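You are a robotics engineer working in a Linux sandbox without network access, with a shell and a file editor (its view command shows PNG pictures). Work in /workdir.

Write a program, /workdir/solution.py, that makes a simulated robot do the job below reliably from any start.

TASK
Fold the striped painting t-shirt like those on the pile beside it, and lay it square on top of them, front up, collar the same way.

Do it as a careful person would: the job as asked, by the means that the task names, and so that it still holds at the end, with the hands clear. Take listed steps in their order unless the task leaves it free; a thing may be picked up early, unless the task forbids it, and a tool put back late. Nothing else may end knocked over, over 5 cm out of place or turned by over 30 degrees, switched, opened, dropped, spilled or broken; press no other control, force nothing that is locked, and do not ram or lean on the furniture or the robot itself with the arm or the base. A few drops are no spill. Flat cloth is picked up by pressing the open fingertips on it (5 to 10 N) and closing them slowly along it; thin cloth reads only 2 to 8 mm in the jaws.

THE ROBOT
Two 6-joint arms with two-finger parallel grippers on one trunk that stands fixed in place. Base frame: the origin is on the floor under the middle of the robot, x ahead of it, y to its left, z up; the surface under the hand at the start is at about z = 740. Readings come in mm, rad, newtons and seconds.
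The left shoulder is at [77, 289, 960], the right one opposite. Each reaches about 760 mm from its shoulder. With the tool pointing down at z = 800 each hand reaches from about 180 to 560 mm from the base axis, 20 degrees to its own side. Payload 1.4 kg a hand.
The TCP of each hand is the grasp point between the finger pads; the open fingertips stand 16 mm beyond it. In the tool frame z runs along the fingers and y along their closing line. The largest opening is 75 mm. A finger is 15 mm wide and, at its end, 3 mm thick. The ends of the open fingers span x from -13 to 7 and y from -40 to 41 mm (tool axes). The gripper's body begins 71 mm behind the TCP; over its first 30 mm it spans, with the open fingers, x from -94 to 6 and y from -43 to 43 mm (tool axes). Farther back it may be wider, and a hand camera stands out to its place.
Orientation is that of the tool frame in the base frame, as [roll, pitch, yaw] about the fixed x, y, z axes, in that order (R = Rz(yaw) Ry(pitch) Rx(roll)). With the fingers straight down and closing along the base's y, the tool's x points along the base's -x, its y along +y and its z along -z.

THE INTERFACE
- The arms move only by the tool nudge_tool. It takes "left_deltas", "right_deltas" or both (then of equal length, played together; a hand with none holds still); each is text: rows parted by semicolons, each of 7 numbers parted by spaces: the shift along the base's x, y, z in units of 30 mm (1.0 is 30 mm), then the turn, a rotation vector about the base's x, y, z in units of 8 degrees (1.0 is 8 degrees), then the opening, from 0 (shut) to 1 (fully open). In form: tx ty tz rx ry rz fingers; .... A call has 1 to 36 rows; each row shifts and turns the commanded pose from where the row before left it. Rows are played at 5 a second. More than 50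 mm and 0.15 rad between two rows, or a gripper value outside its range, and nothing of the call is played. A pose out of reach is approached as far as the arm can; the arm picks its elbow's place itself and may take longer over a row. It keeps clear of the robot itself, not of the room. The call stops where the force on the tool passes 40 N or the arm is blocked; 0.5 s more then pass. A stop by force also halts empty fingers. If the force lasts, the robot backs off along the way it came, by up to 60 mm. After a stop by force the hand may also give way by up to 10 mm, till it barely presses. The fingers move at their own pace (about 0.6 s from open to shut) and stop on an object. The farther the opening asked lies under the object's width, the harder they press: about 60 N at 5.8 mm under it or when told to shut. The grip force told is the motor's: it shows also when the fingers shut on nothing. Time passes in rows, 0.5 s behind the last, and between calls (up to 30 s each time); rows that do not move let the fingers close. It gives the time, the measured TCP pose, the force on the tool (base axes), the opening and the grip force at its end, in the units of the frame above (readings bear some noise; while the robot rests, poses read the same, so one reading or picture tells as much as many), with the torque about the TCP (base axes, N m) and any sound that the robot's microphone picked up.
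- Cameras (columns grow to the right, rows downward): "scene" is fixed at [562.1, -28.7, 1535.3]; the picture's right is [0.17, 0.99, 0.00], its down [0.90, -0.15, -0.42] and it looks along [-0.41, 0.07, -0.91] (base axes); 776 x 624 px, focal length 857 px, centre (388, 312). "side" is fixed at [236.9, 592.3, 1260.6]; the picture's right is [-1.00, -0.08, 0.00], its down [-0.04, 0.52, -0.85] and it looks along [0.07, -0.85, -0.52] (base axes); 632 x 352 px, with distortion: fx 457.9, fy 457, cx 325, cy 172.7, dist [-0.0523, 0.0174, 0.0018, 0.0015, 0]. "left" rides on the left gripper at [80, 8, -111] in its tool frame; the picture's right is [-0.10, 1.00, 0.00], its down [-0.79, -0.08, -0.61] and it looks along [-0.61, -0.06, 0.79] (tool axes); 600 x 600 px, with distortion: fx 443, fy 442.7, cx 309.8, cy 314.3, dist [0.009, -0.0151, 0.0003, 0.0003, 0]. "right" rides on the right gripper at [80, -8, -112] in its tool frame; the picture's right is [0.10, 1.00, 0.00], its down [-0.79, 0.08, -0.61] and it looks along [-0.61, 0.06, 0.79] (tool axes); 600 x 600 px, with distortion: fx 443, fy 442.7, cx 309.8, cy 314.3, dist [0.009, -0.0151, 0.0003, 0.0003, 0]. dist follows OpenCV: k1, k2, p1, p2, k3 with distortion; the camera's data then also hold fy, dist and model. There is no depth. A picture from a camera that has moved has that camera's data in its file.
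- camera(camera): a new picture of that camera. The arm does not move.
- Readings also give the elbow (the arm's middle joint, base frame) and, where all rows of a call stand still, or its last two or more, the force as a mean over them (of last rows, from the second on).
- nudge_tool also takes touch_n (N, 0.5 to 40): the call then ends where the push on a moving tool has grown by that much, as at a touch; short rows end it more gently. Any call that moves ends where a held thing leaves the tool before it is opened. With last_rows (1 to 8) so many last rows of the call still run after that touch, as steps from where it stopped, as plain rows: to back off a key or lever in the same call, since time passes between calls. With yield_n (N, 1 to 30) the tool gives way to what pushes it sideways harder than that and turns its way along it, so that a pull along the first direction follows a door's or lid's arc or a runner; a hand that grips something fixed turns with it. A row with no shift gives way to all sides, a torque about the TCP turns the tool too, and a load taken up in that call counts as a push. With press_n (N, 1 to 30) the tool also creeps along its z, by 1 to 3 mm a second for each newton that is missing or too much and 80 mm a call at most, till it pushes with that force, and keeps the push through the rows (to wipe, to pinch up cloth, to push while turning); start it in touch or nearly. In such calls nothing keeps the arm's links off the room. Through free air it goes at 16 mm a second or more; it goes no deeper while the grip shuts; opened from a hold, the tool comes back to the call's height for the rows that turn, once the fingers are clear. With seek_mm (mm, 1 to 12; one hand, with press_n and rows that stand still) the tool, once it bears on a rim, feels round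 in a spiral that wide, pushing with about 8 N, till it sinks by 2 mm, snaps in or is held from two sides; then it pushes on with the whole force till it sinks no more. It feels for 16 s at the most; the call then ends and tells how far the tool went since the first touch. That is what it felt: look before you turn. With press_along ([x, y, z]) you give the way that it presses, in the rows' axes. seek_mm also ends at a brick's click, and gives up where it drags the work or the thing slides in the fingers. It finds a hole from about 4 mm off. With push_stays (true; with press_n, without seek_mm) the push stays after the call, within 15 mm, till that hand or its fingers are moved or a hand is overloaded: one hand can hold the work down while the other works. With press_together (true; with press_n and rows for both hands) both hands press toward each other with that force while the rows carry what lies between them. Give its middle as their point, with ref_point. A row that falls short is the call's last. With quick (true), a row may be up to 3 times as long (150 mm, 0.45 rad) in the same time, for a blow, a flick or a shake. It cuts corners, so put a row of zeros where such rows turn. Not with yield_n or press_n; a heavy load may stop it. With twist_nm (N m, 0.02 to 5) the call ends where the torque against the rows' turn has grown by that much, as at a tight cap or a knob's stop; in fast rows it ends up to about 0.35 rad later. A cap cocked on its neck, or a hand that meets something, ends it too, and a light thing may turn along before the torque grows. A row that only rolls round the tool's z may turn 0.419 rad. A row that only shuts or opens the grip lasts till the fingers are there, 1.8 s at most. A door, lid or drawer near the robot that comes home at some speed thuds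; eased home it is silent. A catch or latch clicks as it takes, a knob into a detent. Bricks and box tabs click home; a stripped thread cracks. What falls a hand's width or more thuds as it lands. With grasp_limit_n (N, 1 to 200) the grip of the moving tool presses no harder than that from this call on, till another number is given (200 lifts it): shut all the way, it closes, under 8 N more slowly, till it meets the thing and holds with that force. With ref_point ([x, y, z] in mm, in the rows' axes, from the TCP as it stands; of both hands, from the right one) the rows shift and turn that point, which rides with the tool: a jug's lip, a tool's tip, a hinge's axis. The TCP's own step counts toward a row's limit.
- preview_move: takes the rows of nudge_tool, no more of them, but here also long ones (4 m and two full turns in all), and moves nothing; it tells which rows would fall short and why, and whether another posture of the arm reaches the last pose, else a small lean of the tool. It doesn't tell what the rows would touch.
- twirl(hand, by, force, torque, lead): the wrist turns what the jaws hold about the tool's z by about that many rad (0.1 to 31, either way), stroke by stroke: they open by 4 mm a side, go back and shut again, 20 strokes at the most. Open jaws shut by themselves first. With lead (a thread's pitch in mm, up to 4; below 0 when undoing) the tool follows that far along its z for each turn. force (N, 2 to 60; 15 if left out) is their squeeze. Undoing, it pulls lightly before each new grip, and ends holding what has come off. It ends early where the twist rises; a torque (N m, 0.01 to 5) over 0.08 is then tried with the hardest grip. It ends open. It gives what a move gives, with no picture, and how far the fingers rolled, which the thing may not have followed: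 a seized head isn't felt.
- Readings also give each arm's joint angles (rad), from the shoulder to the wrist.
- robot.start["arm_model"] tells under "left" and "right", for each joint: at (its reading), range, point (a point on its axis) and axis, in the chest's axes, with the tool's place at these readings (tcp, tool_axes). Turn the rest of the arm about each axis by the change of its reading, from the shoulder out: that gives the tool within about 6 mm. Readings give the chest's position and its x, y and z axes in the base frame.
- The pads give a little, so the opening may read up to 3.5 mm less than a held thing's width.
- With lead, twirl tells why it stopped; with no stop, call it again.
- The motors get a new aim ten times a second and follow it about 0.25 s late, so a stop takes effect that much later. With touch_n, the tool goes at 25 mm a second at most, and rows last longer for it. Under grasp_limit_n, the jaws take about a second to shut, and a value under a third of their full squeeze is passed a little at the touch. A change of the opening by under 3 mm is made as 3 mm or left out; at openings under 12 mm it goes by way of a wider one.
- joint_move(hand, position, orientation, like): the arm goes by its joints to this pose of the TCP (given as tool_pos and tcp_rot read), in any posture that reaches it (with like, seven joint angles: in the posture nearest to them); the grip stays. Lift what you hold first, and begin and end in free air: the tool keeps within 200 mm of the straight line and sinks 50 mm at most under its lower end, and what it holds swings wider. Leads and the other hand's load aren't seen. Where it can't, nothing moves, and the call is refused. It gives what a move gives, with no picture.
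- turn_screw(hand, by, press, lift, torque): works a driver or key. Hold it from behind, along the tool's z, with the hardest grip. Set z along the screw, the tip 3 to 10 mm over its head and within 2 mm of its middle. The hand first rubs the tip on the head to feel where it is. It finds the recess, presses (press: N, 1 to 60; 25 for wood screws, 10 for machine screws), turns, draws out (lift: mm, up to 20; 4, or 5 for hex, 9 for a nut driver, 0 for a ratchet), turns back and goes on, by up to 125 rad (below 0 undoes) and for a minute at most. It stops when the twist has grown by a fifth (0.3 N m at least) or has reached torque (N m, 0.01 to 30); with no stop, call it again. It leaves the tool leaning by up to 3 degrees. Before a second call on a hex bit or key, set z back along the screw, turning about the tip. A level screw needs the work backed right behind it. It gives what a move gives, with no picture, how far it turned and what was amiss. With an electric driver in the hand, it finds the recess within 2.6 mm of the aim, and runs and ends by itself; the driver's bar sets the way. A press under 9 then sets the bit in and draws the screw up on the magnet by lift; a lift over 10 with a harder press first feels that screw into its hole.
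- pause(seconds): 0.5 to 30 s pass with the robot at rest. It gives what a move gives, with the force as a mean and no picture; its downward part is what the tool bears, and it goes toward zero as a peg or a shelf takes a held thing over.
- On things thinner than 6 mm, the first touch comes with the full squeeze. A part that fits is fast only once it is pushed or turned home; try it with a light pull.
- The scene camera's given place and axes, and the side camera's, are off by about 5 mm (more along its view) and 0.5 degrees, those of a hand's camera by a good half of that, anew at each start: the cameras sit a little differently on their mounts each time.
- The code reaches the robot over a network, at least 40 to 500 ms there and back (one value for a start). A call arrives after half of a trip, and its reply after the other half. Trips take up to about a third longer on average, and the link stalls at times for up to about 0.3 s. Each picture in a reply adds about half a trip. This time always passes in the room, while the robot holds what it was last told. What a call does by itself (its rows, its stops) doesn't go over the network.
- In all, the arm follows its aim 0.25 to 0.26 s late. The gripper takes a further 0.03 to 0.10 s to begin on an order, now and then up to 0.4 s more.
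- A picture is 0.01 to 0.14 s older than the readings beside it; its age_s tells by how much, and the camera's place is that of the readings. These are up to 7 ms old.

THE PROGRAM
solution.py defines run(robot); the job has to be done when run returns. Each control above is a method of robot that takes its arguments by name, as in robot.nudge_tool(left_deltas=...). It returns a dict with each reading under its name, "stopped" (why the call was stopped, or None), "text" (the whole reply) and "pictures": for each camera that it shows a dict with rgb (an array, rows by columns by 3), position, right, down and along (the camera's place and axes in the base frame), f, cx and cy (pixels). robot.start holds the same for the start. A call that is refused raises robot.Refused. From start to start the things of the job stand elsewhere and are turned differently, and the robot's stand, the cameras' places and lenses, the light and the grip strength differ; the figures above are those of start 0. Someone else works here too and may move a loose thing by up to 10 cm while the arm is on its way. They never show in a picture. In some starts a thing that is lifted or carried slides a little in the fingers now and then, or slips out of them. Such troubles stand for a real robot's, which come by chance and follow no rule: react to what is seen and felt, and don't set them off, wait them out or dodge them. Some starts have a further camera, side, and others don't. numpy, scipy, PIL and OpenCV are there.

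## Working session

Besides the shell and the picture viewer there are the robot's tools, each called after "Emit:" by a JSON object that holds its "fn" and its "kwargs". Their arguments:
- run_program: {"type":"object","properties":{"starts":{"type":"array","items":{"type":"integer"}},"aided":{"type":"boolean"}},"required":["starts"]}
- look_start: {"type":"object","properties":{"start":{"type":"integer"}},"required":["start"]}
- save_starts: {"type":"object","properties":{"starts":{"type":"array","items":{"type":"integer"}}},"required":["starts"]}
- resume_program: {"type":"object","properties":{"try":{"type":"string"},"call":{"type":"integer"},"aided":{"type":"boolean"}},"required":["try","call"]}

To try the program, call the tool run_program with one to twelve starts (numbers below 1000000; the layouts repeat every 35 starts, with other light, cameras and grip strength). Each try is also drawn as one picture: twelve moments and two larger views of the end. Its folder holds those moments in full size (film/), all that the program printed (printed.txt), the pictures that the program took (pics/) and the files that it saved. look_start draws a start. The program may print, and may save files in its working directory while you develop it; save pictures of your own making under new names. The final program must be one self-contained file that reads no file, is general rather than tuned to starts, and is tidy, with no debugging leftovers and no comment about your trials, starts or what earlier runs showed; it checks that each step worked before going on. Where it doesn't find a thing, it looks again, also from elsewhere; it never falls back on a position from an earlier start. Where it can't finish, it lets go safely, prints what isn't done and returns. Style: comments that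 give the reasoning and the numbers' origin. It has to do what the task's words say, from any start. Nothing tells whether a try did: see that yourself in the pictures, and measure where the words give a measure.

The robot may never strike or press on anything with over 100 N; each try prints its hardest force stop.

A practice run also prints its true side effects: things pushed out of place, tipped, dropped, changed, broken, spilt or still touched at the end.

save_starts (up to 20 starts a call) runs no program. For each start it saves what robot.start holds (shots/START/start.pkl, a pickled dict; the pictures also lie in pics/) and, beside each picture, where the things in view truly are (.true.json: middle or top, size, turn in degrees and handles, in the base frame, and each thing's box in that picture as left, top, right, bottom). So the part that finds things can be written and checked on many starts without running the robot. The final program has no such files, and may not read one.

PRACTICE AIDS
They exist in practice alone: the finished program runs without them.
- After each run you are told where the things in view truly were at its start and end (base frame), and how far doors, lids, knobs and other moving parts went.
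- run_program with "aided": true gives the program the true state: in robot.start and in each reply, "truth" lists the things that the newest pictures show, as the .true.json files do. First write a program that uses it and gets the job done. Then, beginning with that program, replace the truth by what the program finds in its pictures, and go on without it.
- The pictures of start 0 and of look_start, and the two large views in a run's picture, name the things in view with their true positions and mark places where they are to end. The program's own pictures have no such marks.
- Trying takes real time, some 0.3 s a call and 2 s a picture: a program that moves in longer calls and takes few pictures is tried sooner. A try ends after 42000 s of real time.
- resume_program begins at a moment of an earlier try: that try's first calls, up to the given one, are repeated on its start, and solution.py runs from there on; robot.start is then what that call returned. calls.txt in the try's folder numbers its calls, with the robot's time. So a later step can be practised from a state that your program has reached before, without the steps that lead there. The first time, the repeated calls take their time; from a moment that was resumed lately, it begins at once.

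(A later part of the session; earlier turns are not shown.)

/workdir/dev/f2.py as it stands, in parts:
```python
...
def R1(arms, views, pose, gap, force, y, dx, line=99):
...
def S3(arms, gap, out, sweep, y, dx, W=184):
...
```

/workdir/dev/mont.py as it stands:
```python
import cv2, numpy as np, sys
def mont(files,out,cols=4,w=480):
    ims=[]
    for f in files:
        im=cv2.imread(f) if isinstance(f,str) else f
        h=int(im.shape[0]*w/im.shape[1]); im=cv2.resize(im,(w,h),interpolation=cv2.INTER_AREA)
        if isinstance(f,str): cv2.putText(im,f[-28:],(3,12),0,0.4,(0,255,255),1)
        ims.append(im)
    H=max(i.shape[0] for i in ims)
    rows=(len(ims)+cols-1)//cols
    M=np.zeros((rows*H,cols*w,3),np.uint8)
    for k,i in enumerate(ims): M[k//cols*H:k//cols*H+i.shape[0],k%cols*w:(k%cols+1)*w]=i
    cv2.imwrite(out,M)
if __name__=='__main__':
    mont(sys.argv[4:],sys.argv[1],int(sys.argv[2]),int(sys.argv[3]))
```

View /workdir/dev/m1.png

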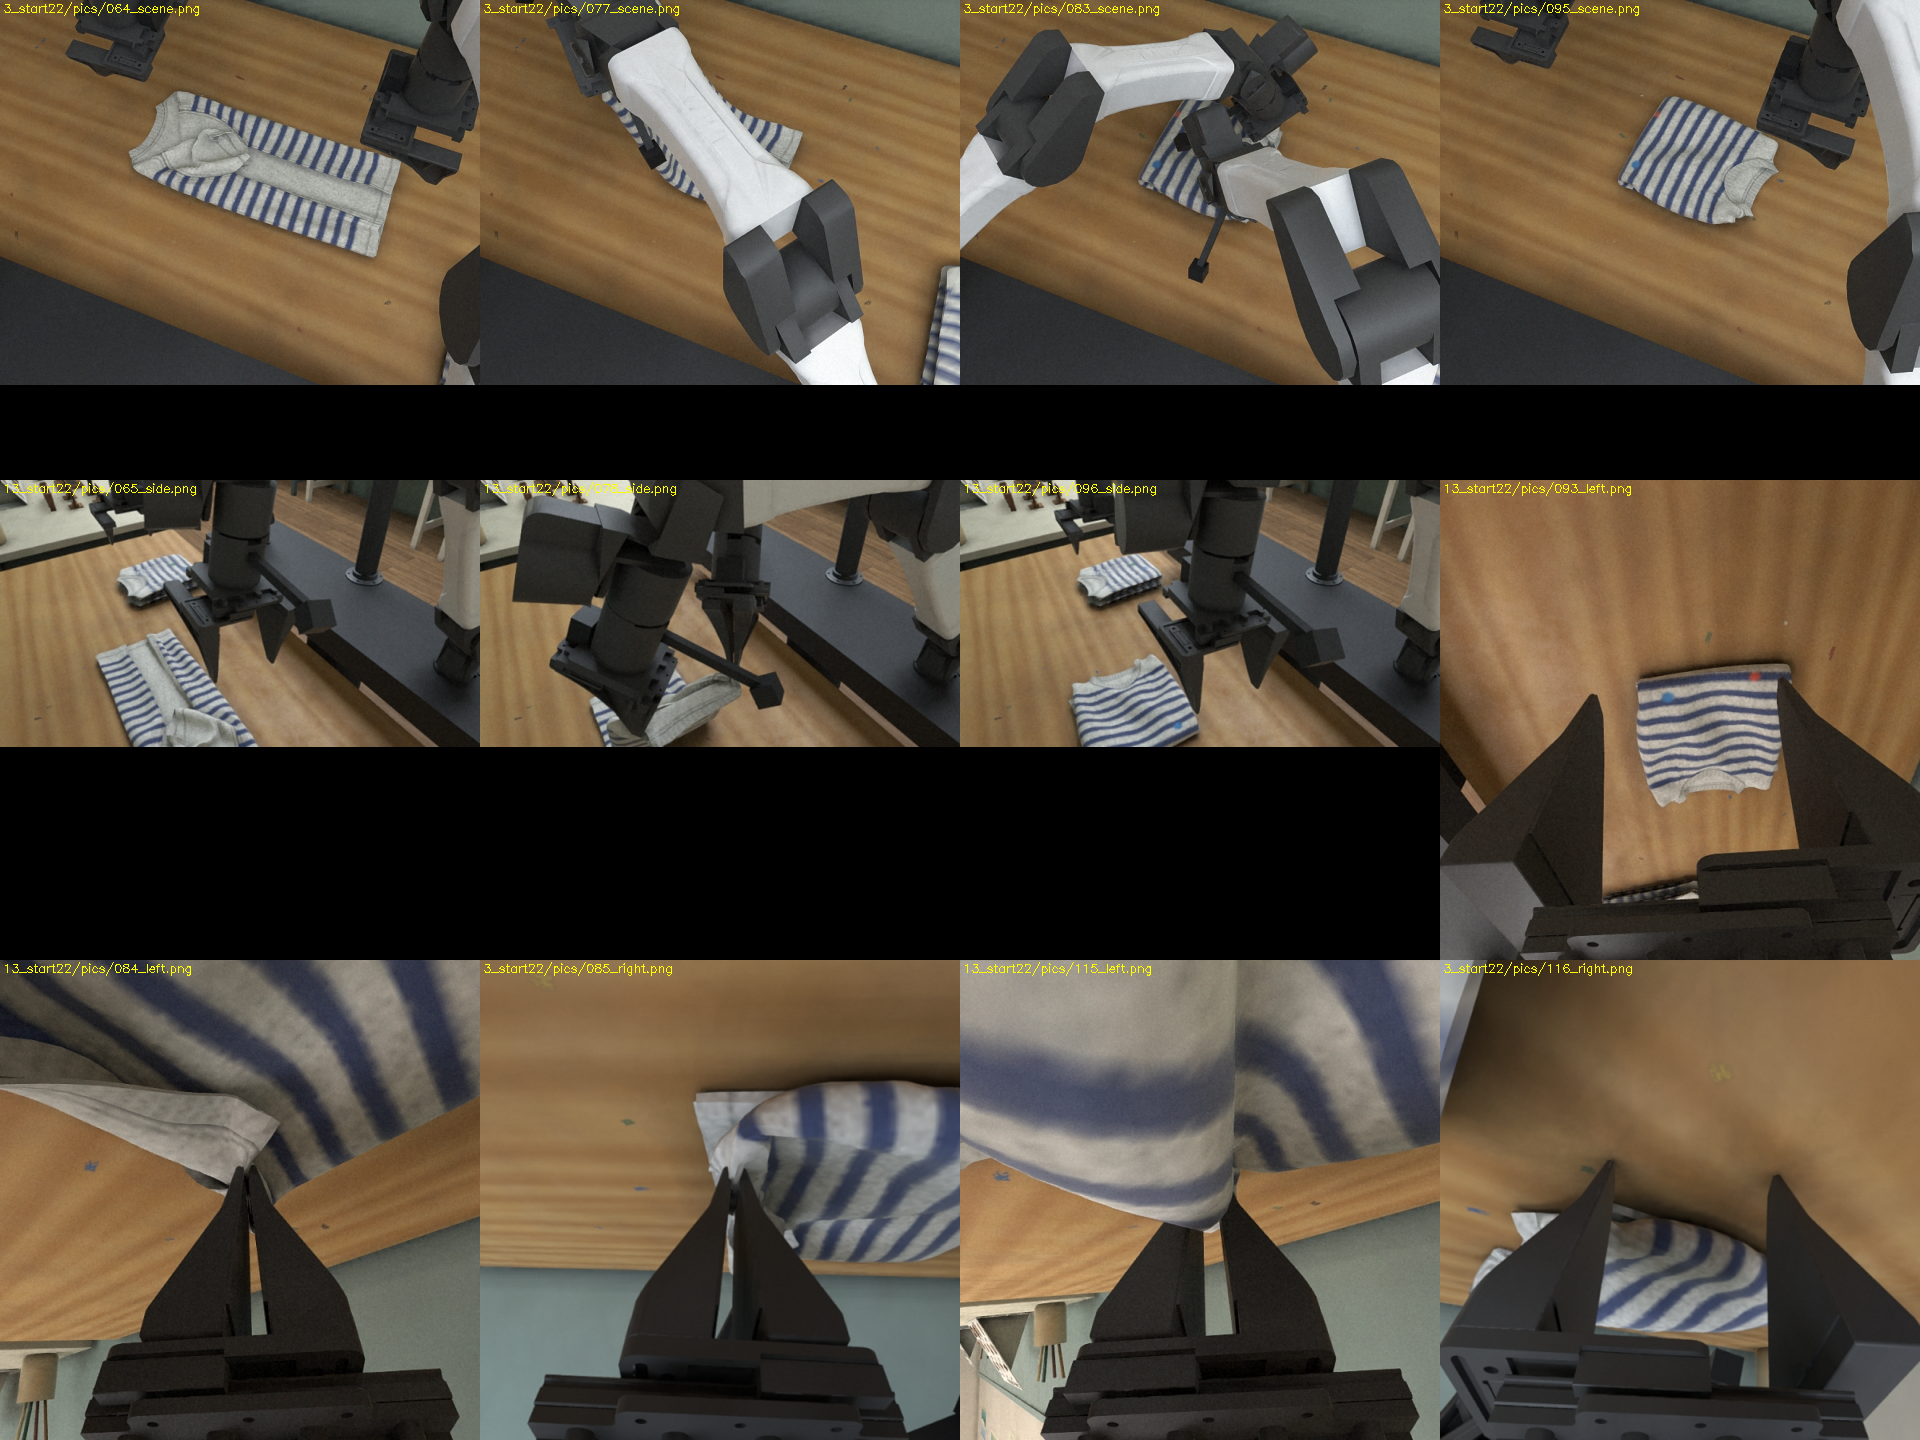

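```bash
cd /workdir && python3 dev/mont.py dev/m1.png 6 330 $(python3 dev/picat.py look4:scene,pinch4:left,pinch4:right,hang1:side,laypile1:scene,sideview1:right runs/013_start{13,18,10,19,14}); for s in 13 18 10 19 14; do grep -E "VARIANT|corners|RESULT|PILE" runs/013_start$s/log.txt | cut -c1-200; done
```

```text
    PILE [ 328.3 -417.4    1.   226.5  186.8] [ 99.9 100. ]
VARIANT A (44, 10) (44, 10, 0) (44, 10, 0, 782) (60, 8, 10, 35, (-45, 45), (50, 45))
    SHAPE R1 angle -1.5 ends [-159.2  286.2] corners [ 324.4 -159.1  579.1 -147.1] [304.3 228.7 578.5 261.1] widths [252.6 254.6 254.7 344.1 260.1]
    SHAPE S3 angle -1.9 ends [-158.2  289.8] corners [ 385.2 -156.7  570.  -151.4] [386.3 279.9 568.9 260.9] widths [182.7 182.8 184.  184.  182.2]
    SHAPE S4 angle 0.2 ends [-119.8  118.2] corners [ 385.8 -111.4  585.8  -98. ] [386.2  98.6 586.2  94. ] widths [196.1 201.9 198.1 198.  196. ]
    PILE [ 328.2 -248.3    3.   225.9  186.4] [ 85.4 100. ]
    corners [585.9  98.4 385.8  97.6] span,L,back,aside [135.  183.5  54.4   3.2] plow [ True  True]
    RESULT done [  7.5 -25. ] [10.1  6.6]
    RESULT back [ 9.1 -4.1] [ 7.9 28.5]
    PILE [ 381.9 -521.2    1.3  224.8  190.8] [99.8 99.9]
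VARIANT A (44, 8) (36, 10, 25) (50, 10, 0, 772) (50, 8, 10, 30, (-40, 30), (50, 55))
    SHAPE R1 angle 4.2 ends [-197.9  192.3] corners [ 317.  -194.9  572.2 -195.3] [237.4 137.8 562.3 146.8] widths [255.5 256.1 260.1 314.2 310.9]
    SHAPE S3 angle 3.1 ends [-196.   203.1] corners [ 390.7 -194.6  570.  -192.7] [386.6 176.4 558.1 160.7] widths [179.2 179.3 185.5 191.5 166. ]
    SHAPE S4 angle 14.6 ends [-263.4  -19.7] corners [ 343.8 -226.9  549.1 -248.5] [383.8 -46.8 541.4 -31.1] widths [177.5 205.3 201.5 178.  155.7]
    PILE [ 387.1 -277.9    3.8  225.8  185.7] [ 83.4 100. ]
    corners [533.7  99.  381.2  59.2] span,L,back,aside [115.5 194.3  49.4   3.3] plow [ True  True]
    RESULT done [ 5.8 -3.2] [23.2 46.9]
    RESULT back [9.  7.8] [27.1 53.2]
    PILE [ 379.1 -473.5    1.   226.1  186.8] [100. 100.]
VARIANT A (50, 8) (44, 10, 0) (50, 10, 25, 772) (60, 8, 10, 35, (-45, 45), (50, 45))
    SHAPE R1 angle 1.7 ends [-184.1  255.2] corners [ 322.2 -180.1  586.4 -181. ] [307.6 198.5 581.9 239.5] widths [262.4 262.2 260.8 336.1 258.3]
    SHAPE S3 angle 0.8 ends [-182.1  262.4] corners [ 398.2 -180.   580.2 -182.1] [404.9 249.9 576.8 246. ] widths [176.2 180.3 182.3 180.2 170. ]
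    SHAPE S4 angle 5.4 ends [-166.7   58.6] corners [ 391.6 -159.1  589.6 -166.4] [399.8  55.  590.8  48.2] widths [196.  198.1 192.5 186.9 191.7]
    PILE [ 385.5 -251.3    3.2  224.4  185. ] [ 84.8 100. ]
    corners [583.4 106.9 393.2  89. ] span,L,back,aside [126.  185.8  39.6   4. ] plow [ True  True]
    RESULT done [-15.4  -2.6] [11.2 71.4]
    RESULT back [-6.8 20.3] [13.5 83.4]
    PILE [ 380.4 -473.3    0.8  226.5  186.9] [100. 100.]
VARIANT B (44, 8) (36, 10, 25) (50, 10, 0, 772) (50, 8, 10, 25, (-45, 45), (20, 70))
    SHAPE R1 angle 2.2 ends [-216.3  218.3] corners [ 319.9 -212.9  572.9 -215. ] [281.7 156.9 565.9 199.5] widths [253.  257.  261.  341.7 266.2]
    SHAPE S3 angle 1.3 ends [-214.2  228.5] corners [ 390.5 -213.   569.  -212.3] [399.6 206.9 559.7 214.2] widths [178.4 178.5 178.5 182.1 152.1]
    SHAPE S4 angle -6.7 ends [ -5.1 206.3] corners [388.9   9.9 580.8  20.2] [384.1 186.6 584.1 199.8] widths [185.5 191.9 200.2 200.6 198.1]
    PILE [ 382.9 -197.4    3.2  225.3  186.1] [ 89. 100.]
    corners [578.6 -53.2 388.  -30.7] span,L,back,aside [162.2 176.4  35.   -1. ] plow [False False]
    RESULT done [-1.2 -6.8] [ 8.7 45.7]
    RESULT back [0.7 4.4] [13.  46.8]
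    PILE [ 382.9 -372.4    1.1  224.   184.1] [100. 100.]
VARIANT B (44, 10) (36, 10, 25) (44, 10, 0, 782) (50, 8, 10, 25, (-45, 45), (20, 70))
    SHAPE R1 angle 0.6 ends [-220.2  234.1] corners [ 358.3 -220.2  582.2 -194.4] [329.9 172.1 579.9 203.7] widths [220.  228.1 242.  334.2 222. ]
    SHAPE S3 angle 0.6 ends [-216.2  236.8] corners [ 396.4 -216.1  578.4 -195.6] [409.7 221.8 573.7 204.5] widths [182.1 176.2 172.2 174.2 158. ]
    SHAPE S4 angle -0.1 ends [-73.1 134.9] corners [392.  -57.3 588.  -49. ] [389.9 128.7 587.9 131. ] widths [178. 196. 196. 198. 200.]
    PILE [ 384.5 -207.4    3.3  225.   185.6] [ 88.9 100. ]
    corners [587.9 -54.2 391.9 -53.8] span,L,back,aside [166.3 173.2  34.8   3.1] plow [False False]
    RESULT done [ 5.8 -0.5] [-6.  54.2]
    RESULT back [10.7 11.3] [12.  46.8]
```

View /workdir/dev/m1.png

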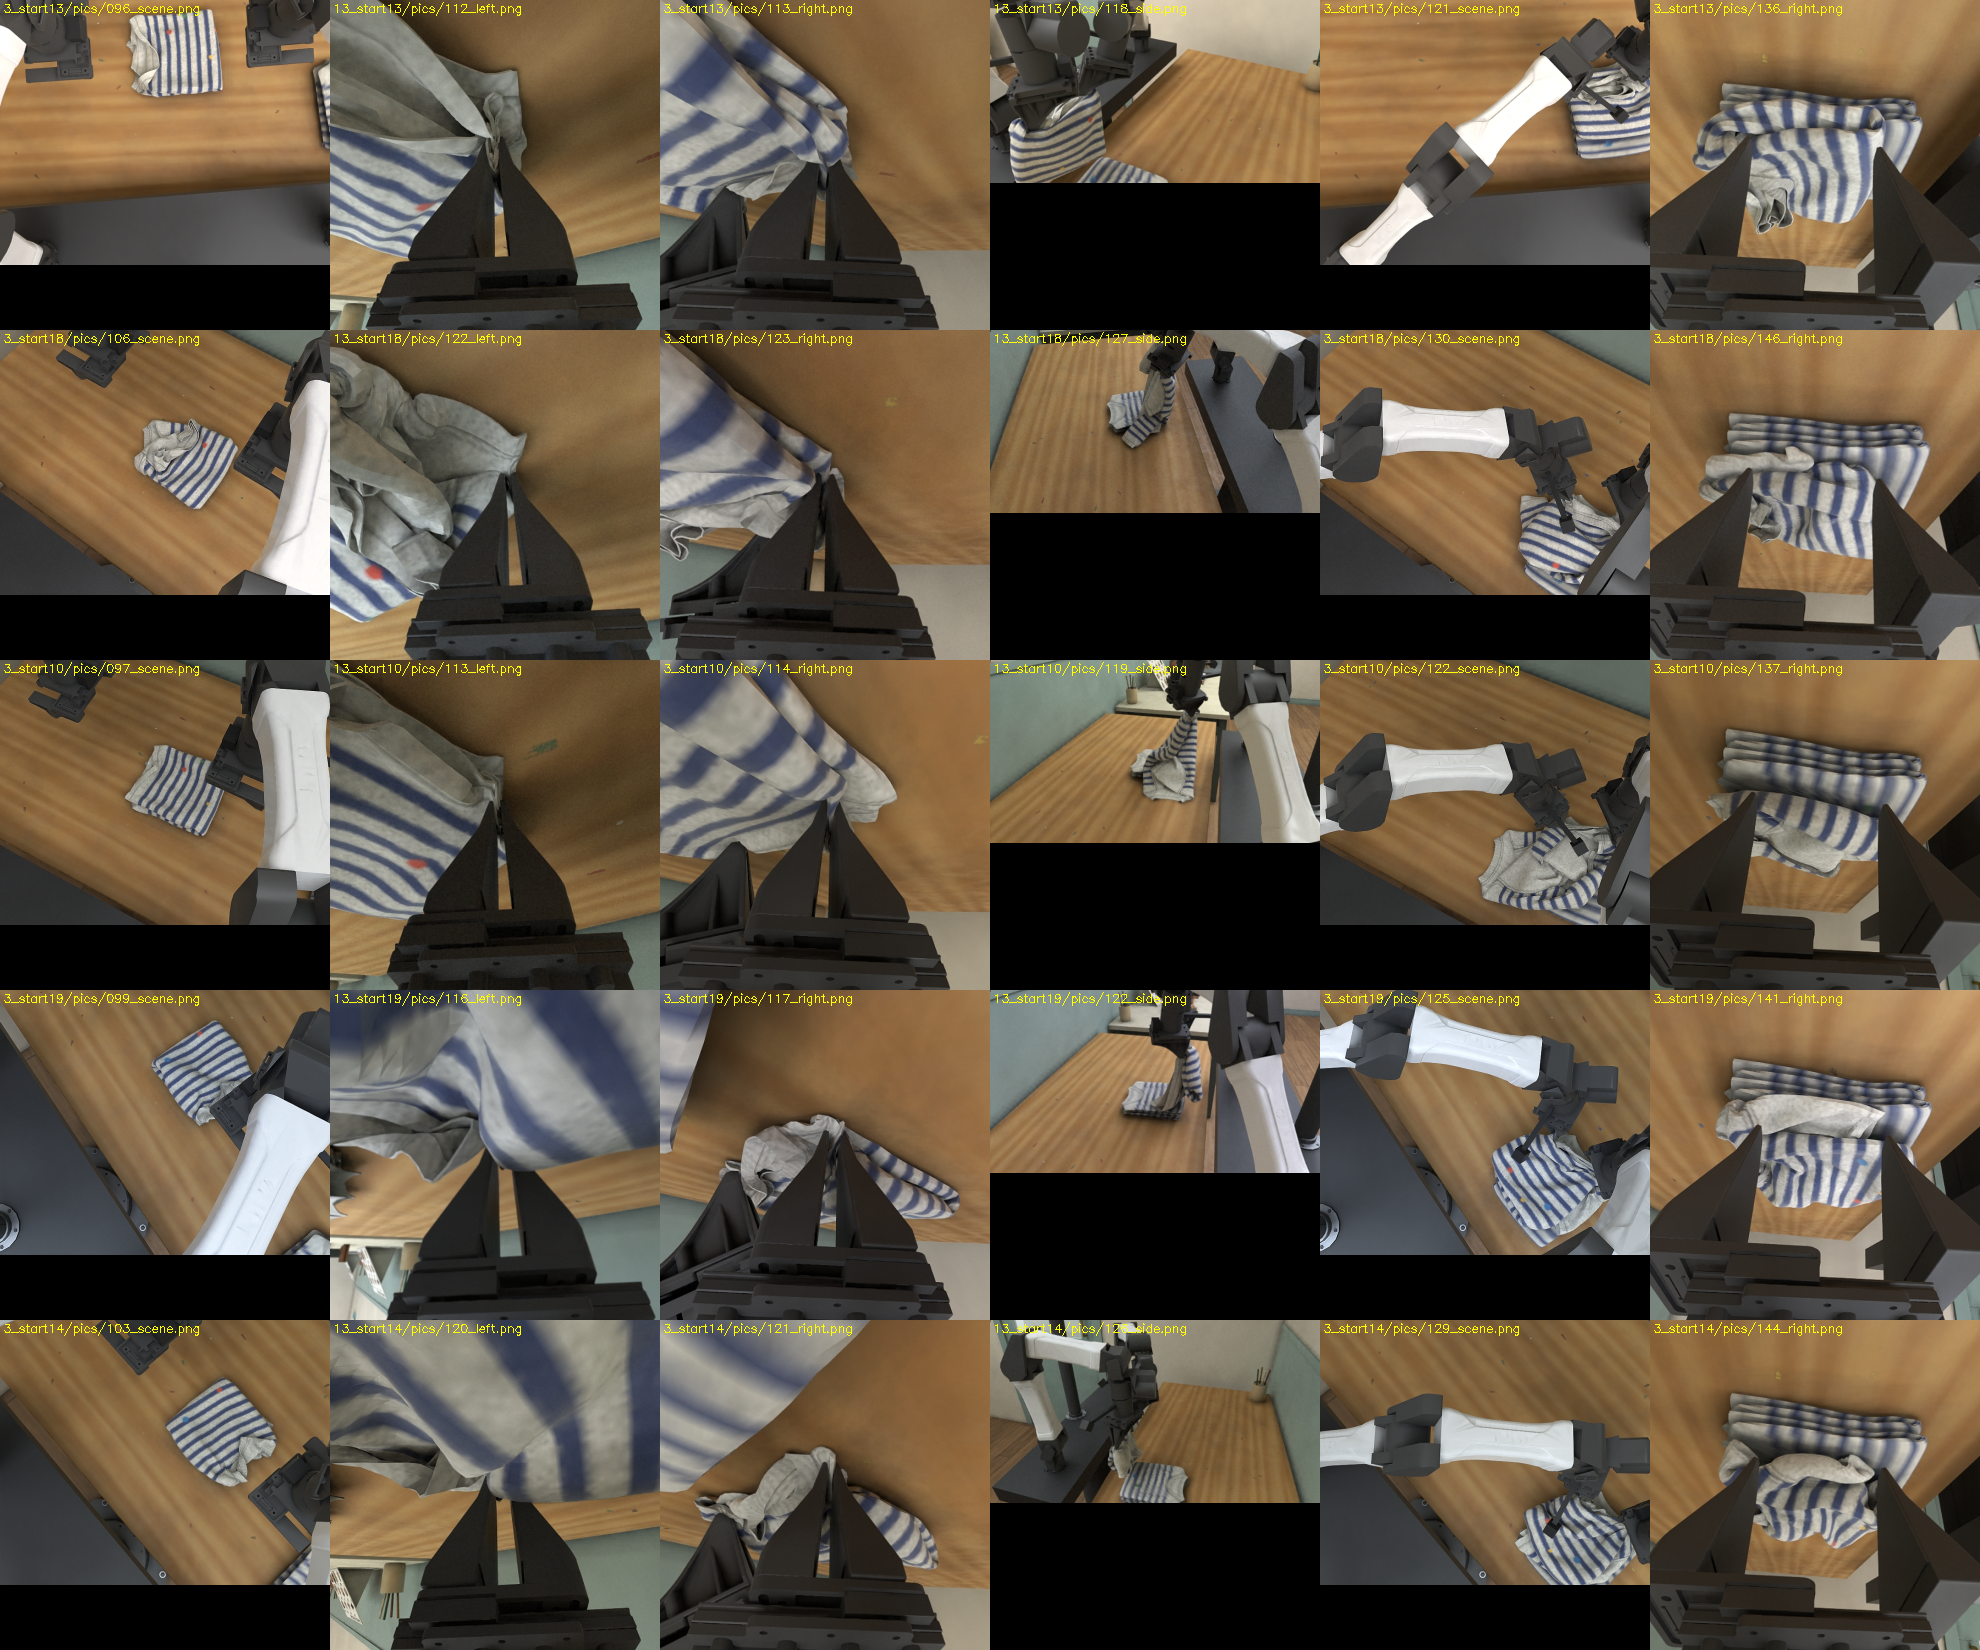

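```bash
cd /workdir
python3 dev/mont.py dev/m1.png 7 285 $(python3 dev/picat.py pinch3:left,pinch3:right,slide1:left,slide1:right,slide1:side,S41:left,S41:right runs/013_start{22,2,8,19,9,14})
```

```text
(no output)
```

View /workdir/dev/m1.png

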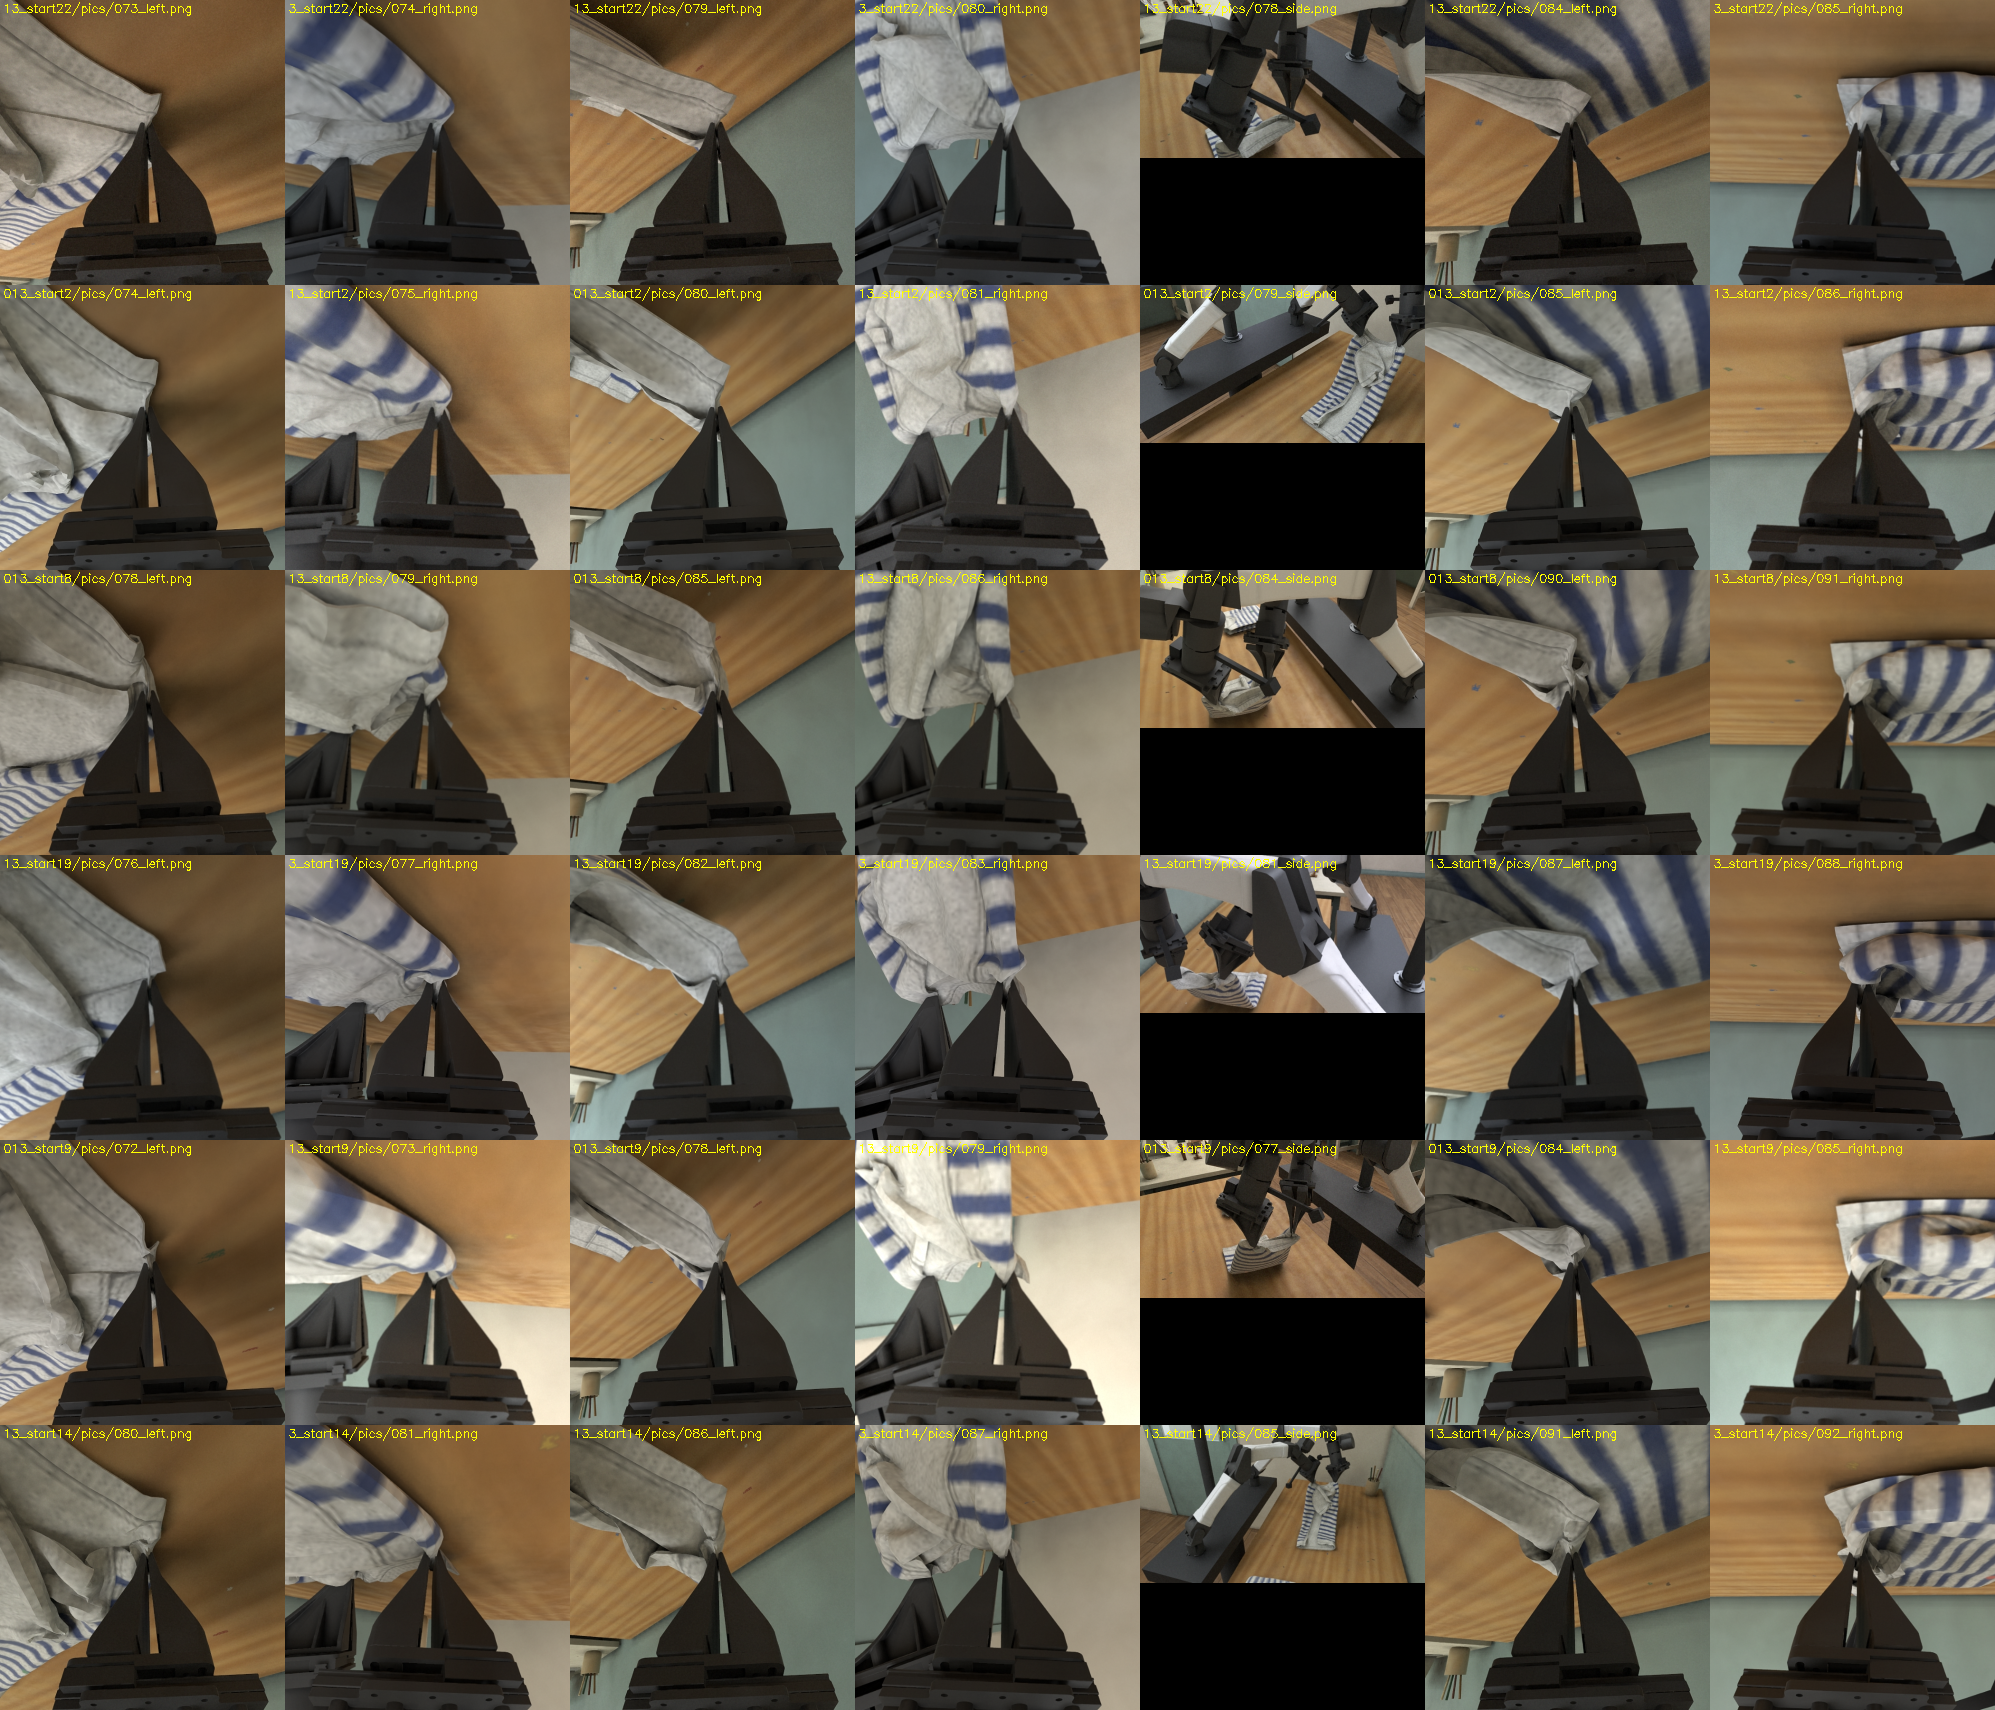

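```bash
cd /workdir && cat dev/crop.py; python3 - <<'EOF'
import cv2,subprocess,numpy as np
ims=[]
for s in (22,2,8,19,9,14):
    fs=subprocess.check_output(['python3','dev/picat.py','look4:left,hover4:left,hover4:right','runs/013_start%d'%s]).decode().split()
    a=cv2.imread(fs[0])[170:470,150:450]; ims.append(np.vstack([cv2.resize(a,(330,330),interpolation=cv2.INTER_CUBIC)]+[cv2.resize(cv2.imread(f),(330,330),interpolation=cv2.INTER_AREA) for f in fs[1:]]))
cv2.imwrite('dev/m1.png',np.hstack(ims))
EOF
```

```text
import cv2, numpy as np, sys, glob
# crop.py OUT cols x0,x1,y0,y1 scale files ; top maps are x up,y left; CORNER=(130,-720), 660x1260
out, cols = sys.argv[1], int(sys.argv[2]); x0,x1,y0,y1 = map(int, sys.argv[3].split(',')); sc=float(sys.argv[4])
ims=[]
for f in sys.argv[5:]:
    im=cv2.imread(f); H,W=im.shape[:2]
    r0,r1=H-(x1-130),H-(x0-130); c0,c1=W-(y1+720),W-(y0+720)
    c=im[max(r0,0):r1,max(c0,0):c1].copy(); c=cv2.resize(c,None,fx=sc,fy=sc,interpolation=cv2.INTER_AREA if sc<1 else cv2.INTER_CUBIC)
    for x in range((x0//100+1)*100,x1,100): cv2.line(c,(0,int((x1-x)*sc)),(8,int((x1-x)*sc)),(0,255,255),1); cv2.putText(c,str(x),(10,int((x1-x)*sc)+4),0,.35,(0,255,255),1)
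    for y in range((y0//100+1)*100,y1,100): cv2.line(c,(int((y1-y)*sc),c.shape[0]-8),(int((y1-y)*sc),c.shape[0]),(0,255,255),1); cv2.putText(c,str(y),(int((y1-y)*sc)-10,c.shape[0]-10),0,.35,(0,255,255),1)
    cv2.putText(c,f.replace('runs/',''),(40,12),0,.4,(0,255,255),1); ims.append(c)
h,w=ims[0].shape[:2]; rows=(len(ims)+cols-1)//cols
M=np.zeros((rows*h,cols*w,3),np.uint8)
for k,i in enumerate(ims): M[k//cols*h:k//cols*h+i.shape[0],k%cols*w:k%cols*w+i.shape[1]]=i
cv2.imwrite(out,M)
```

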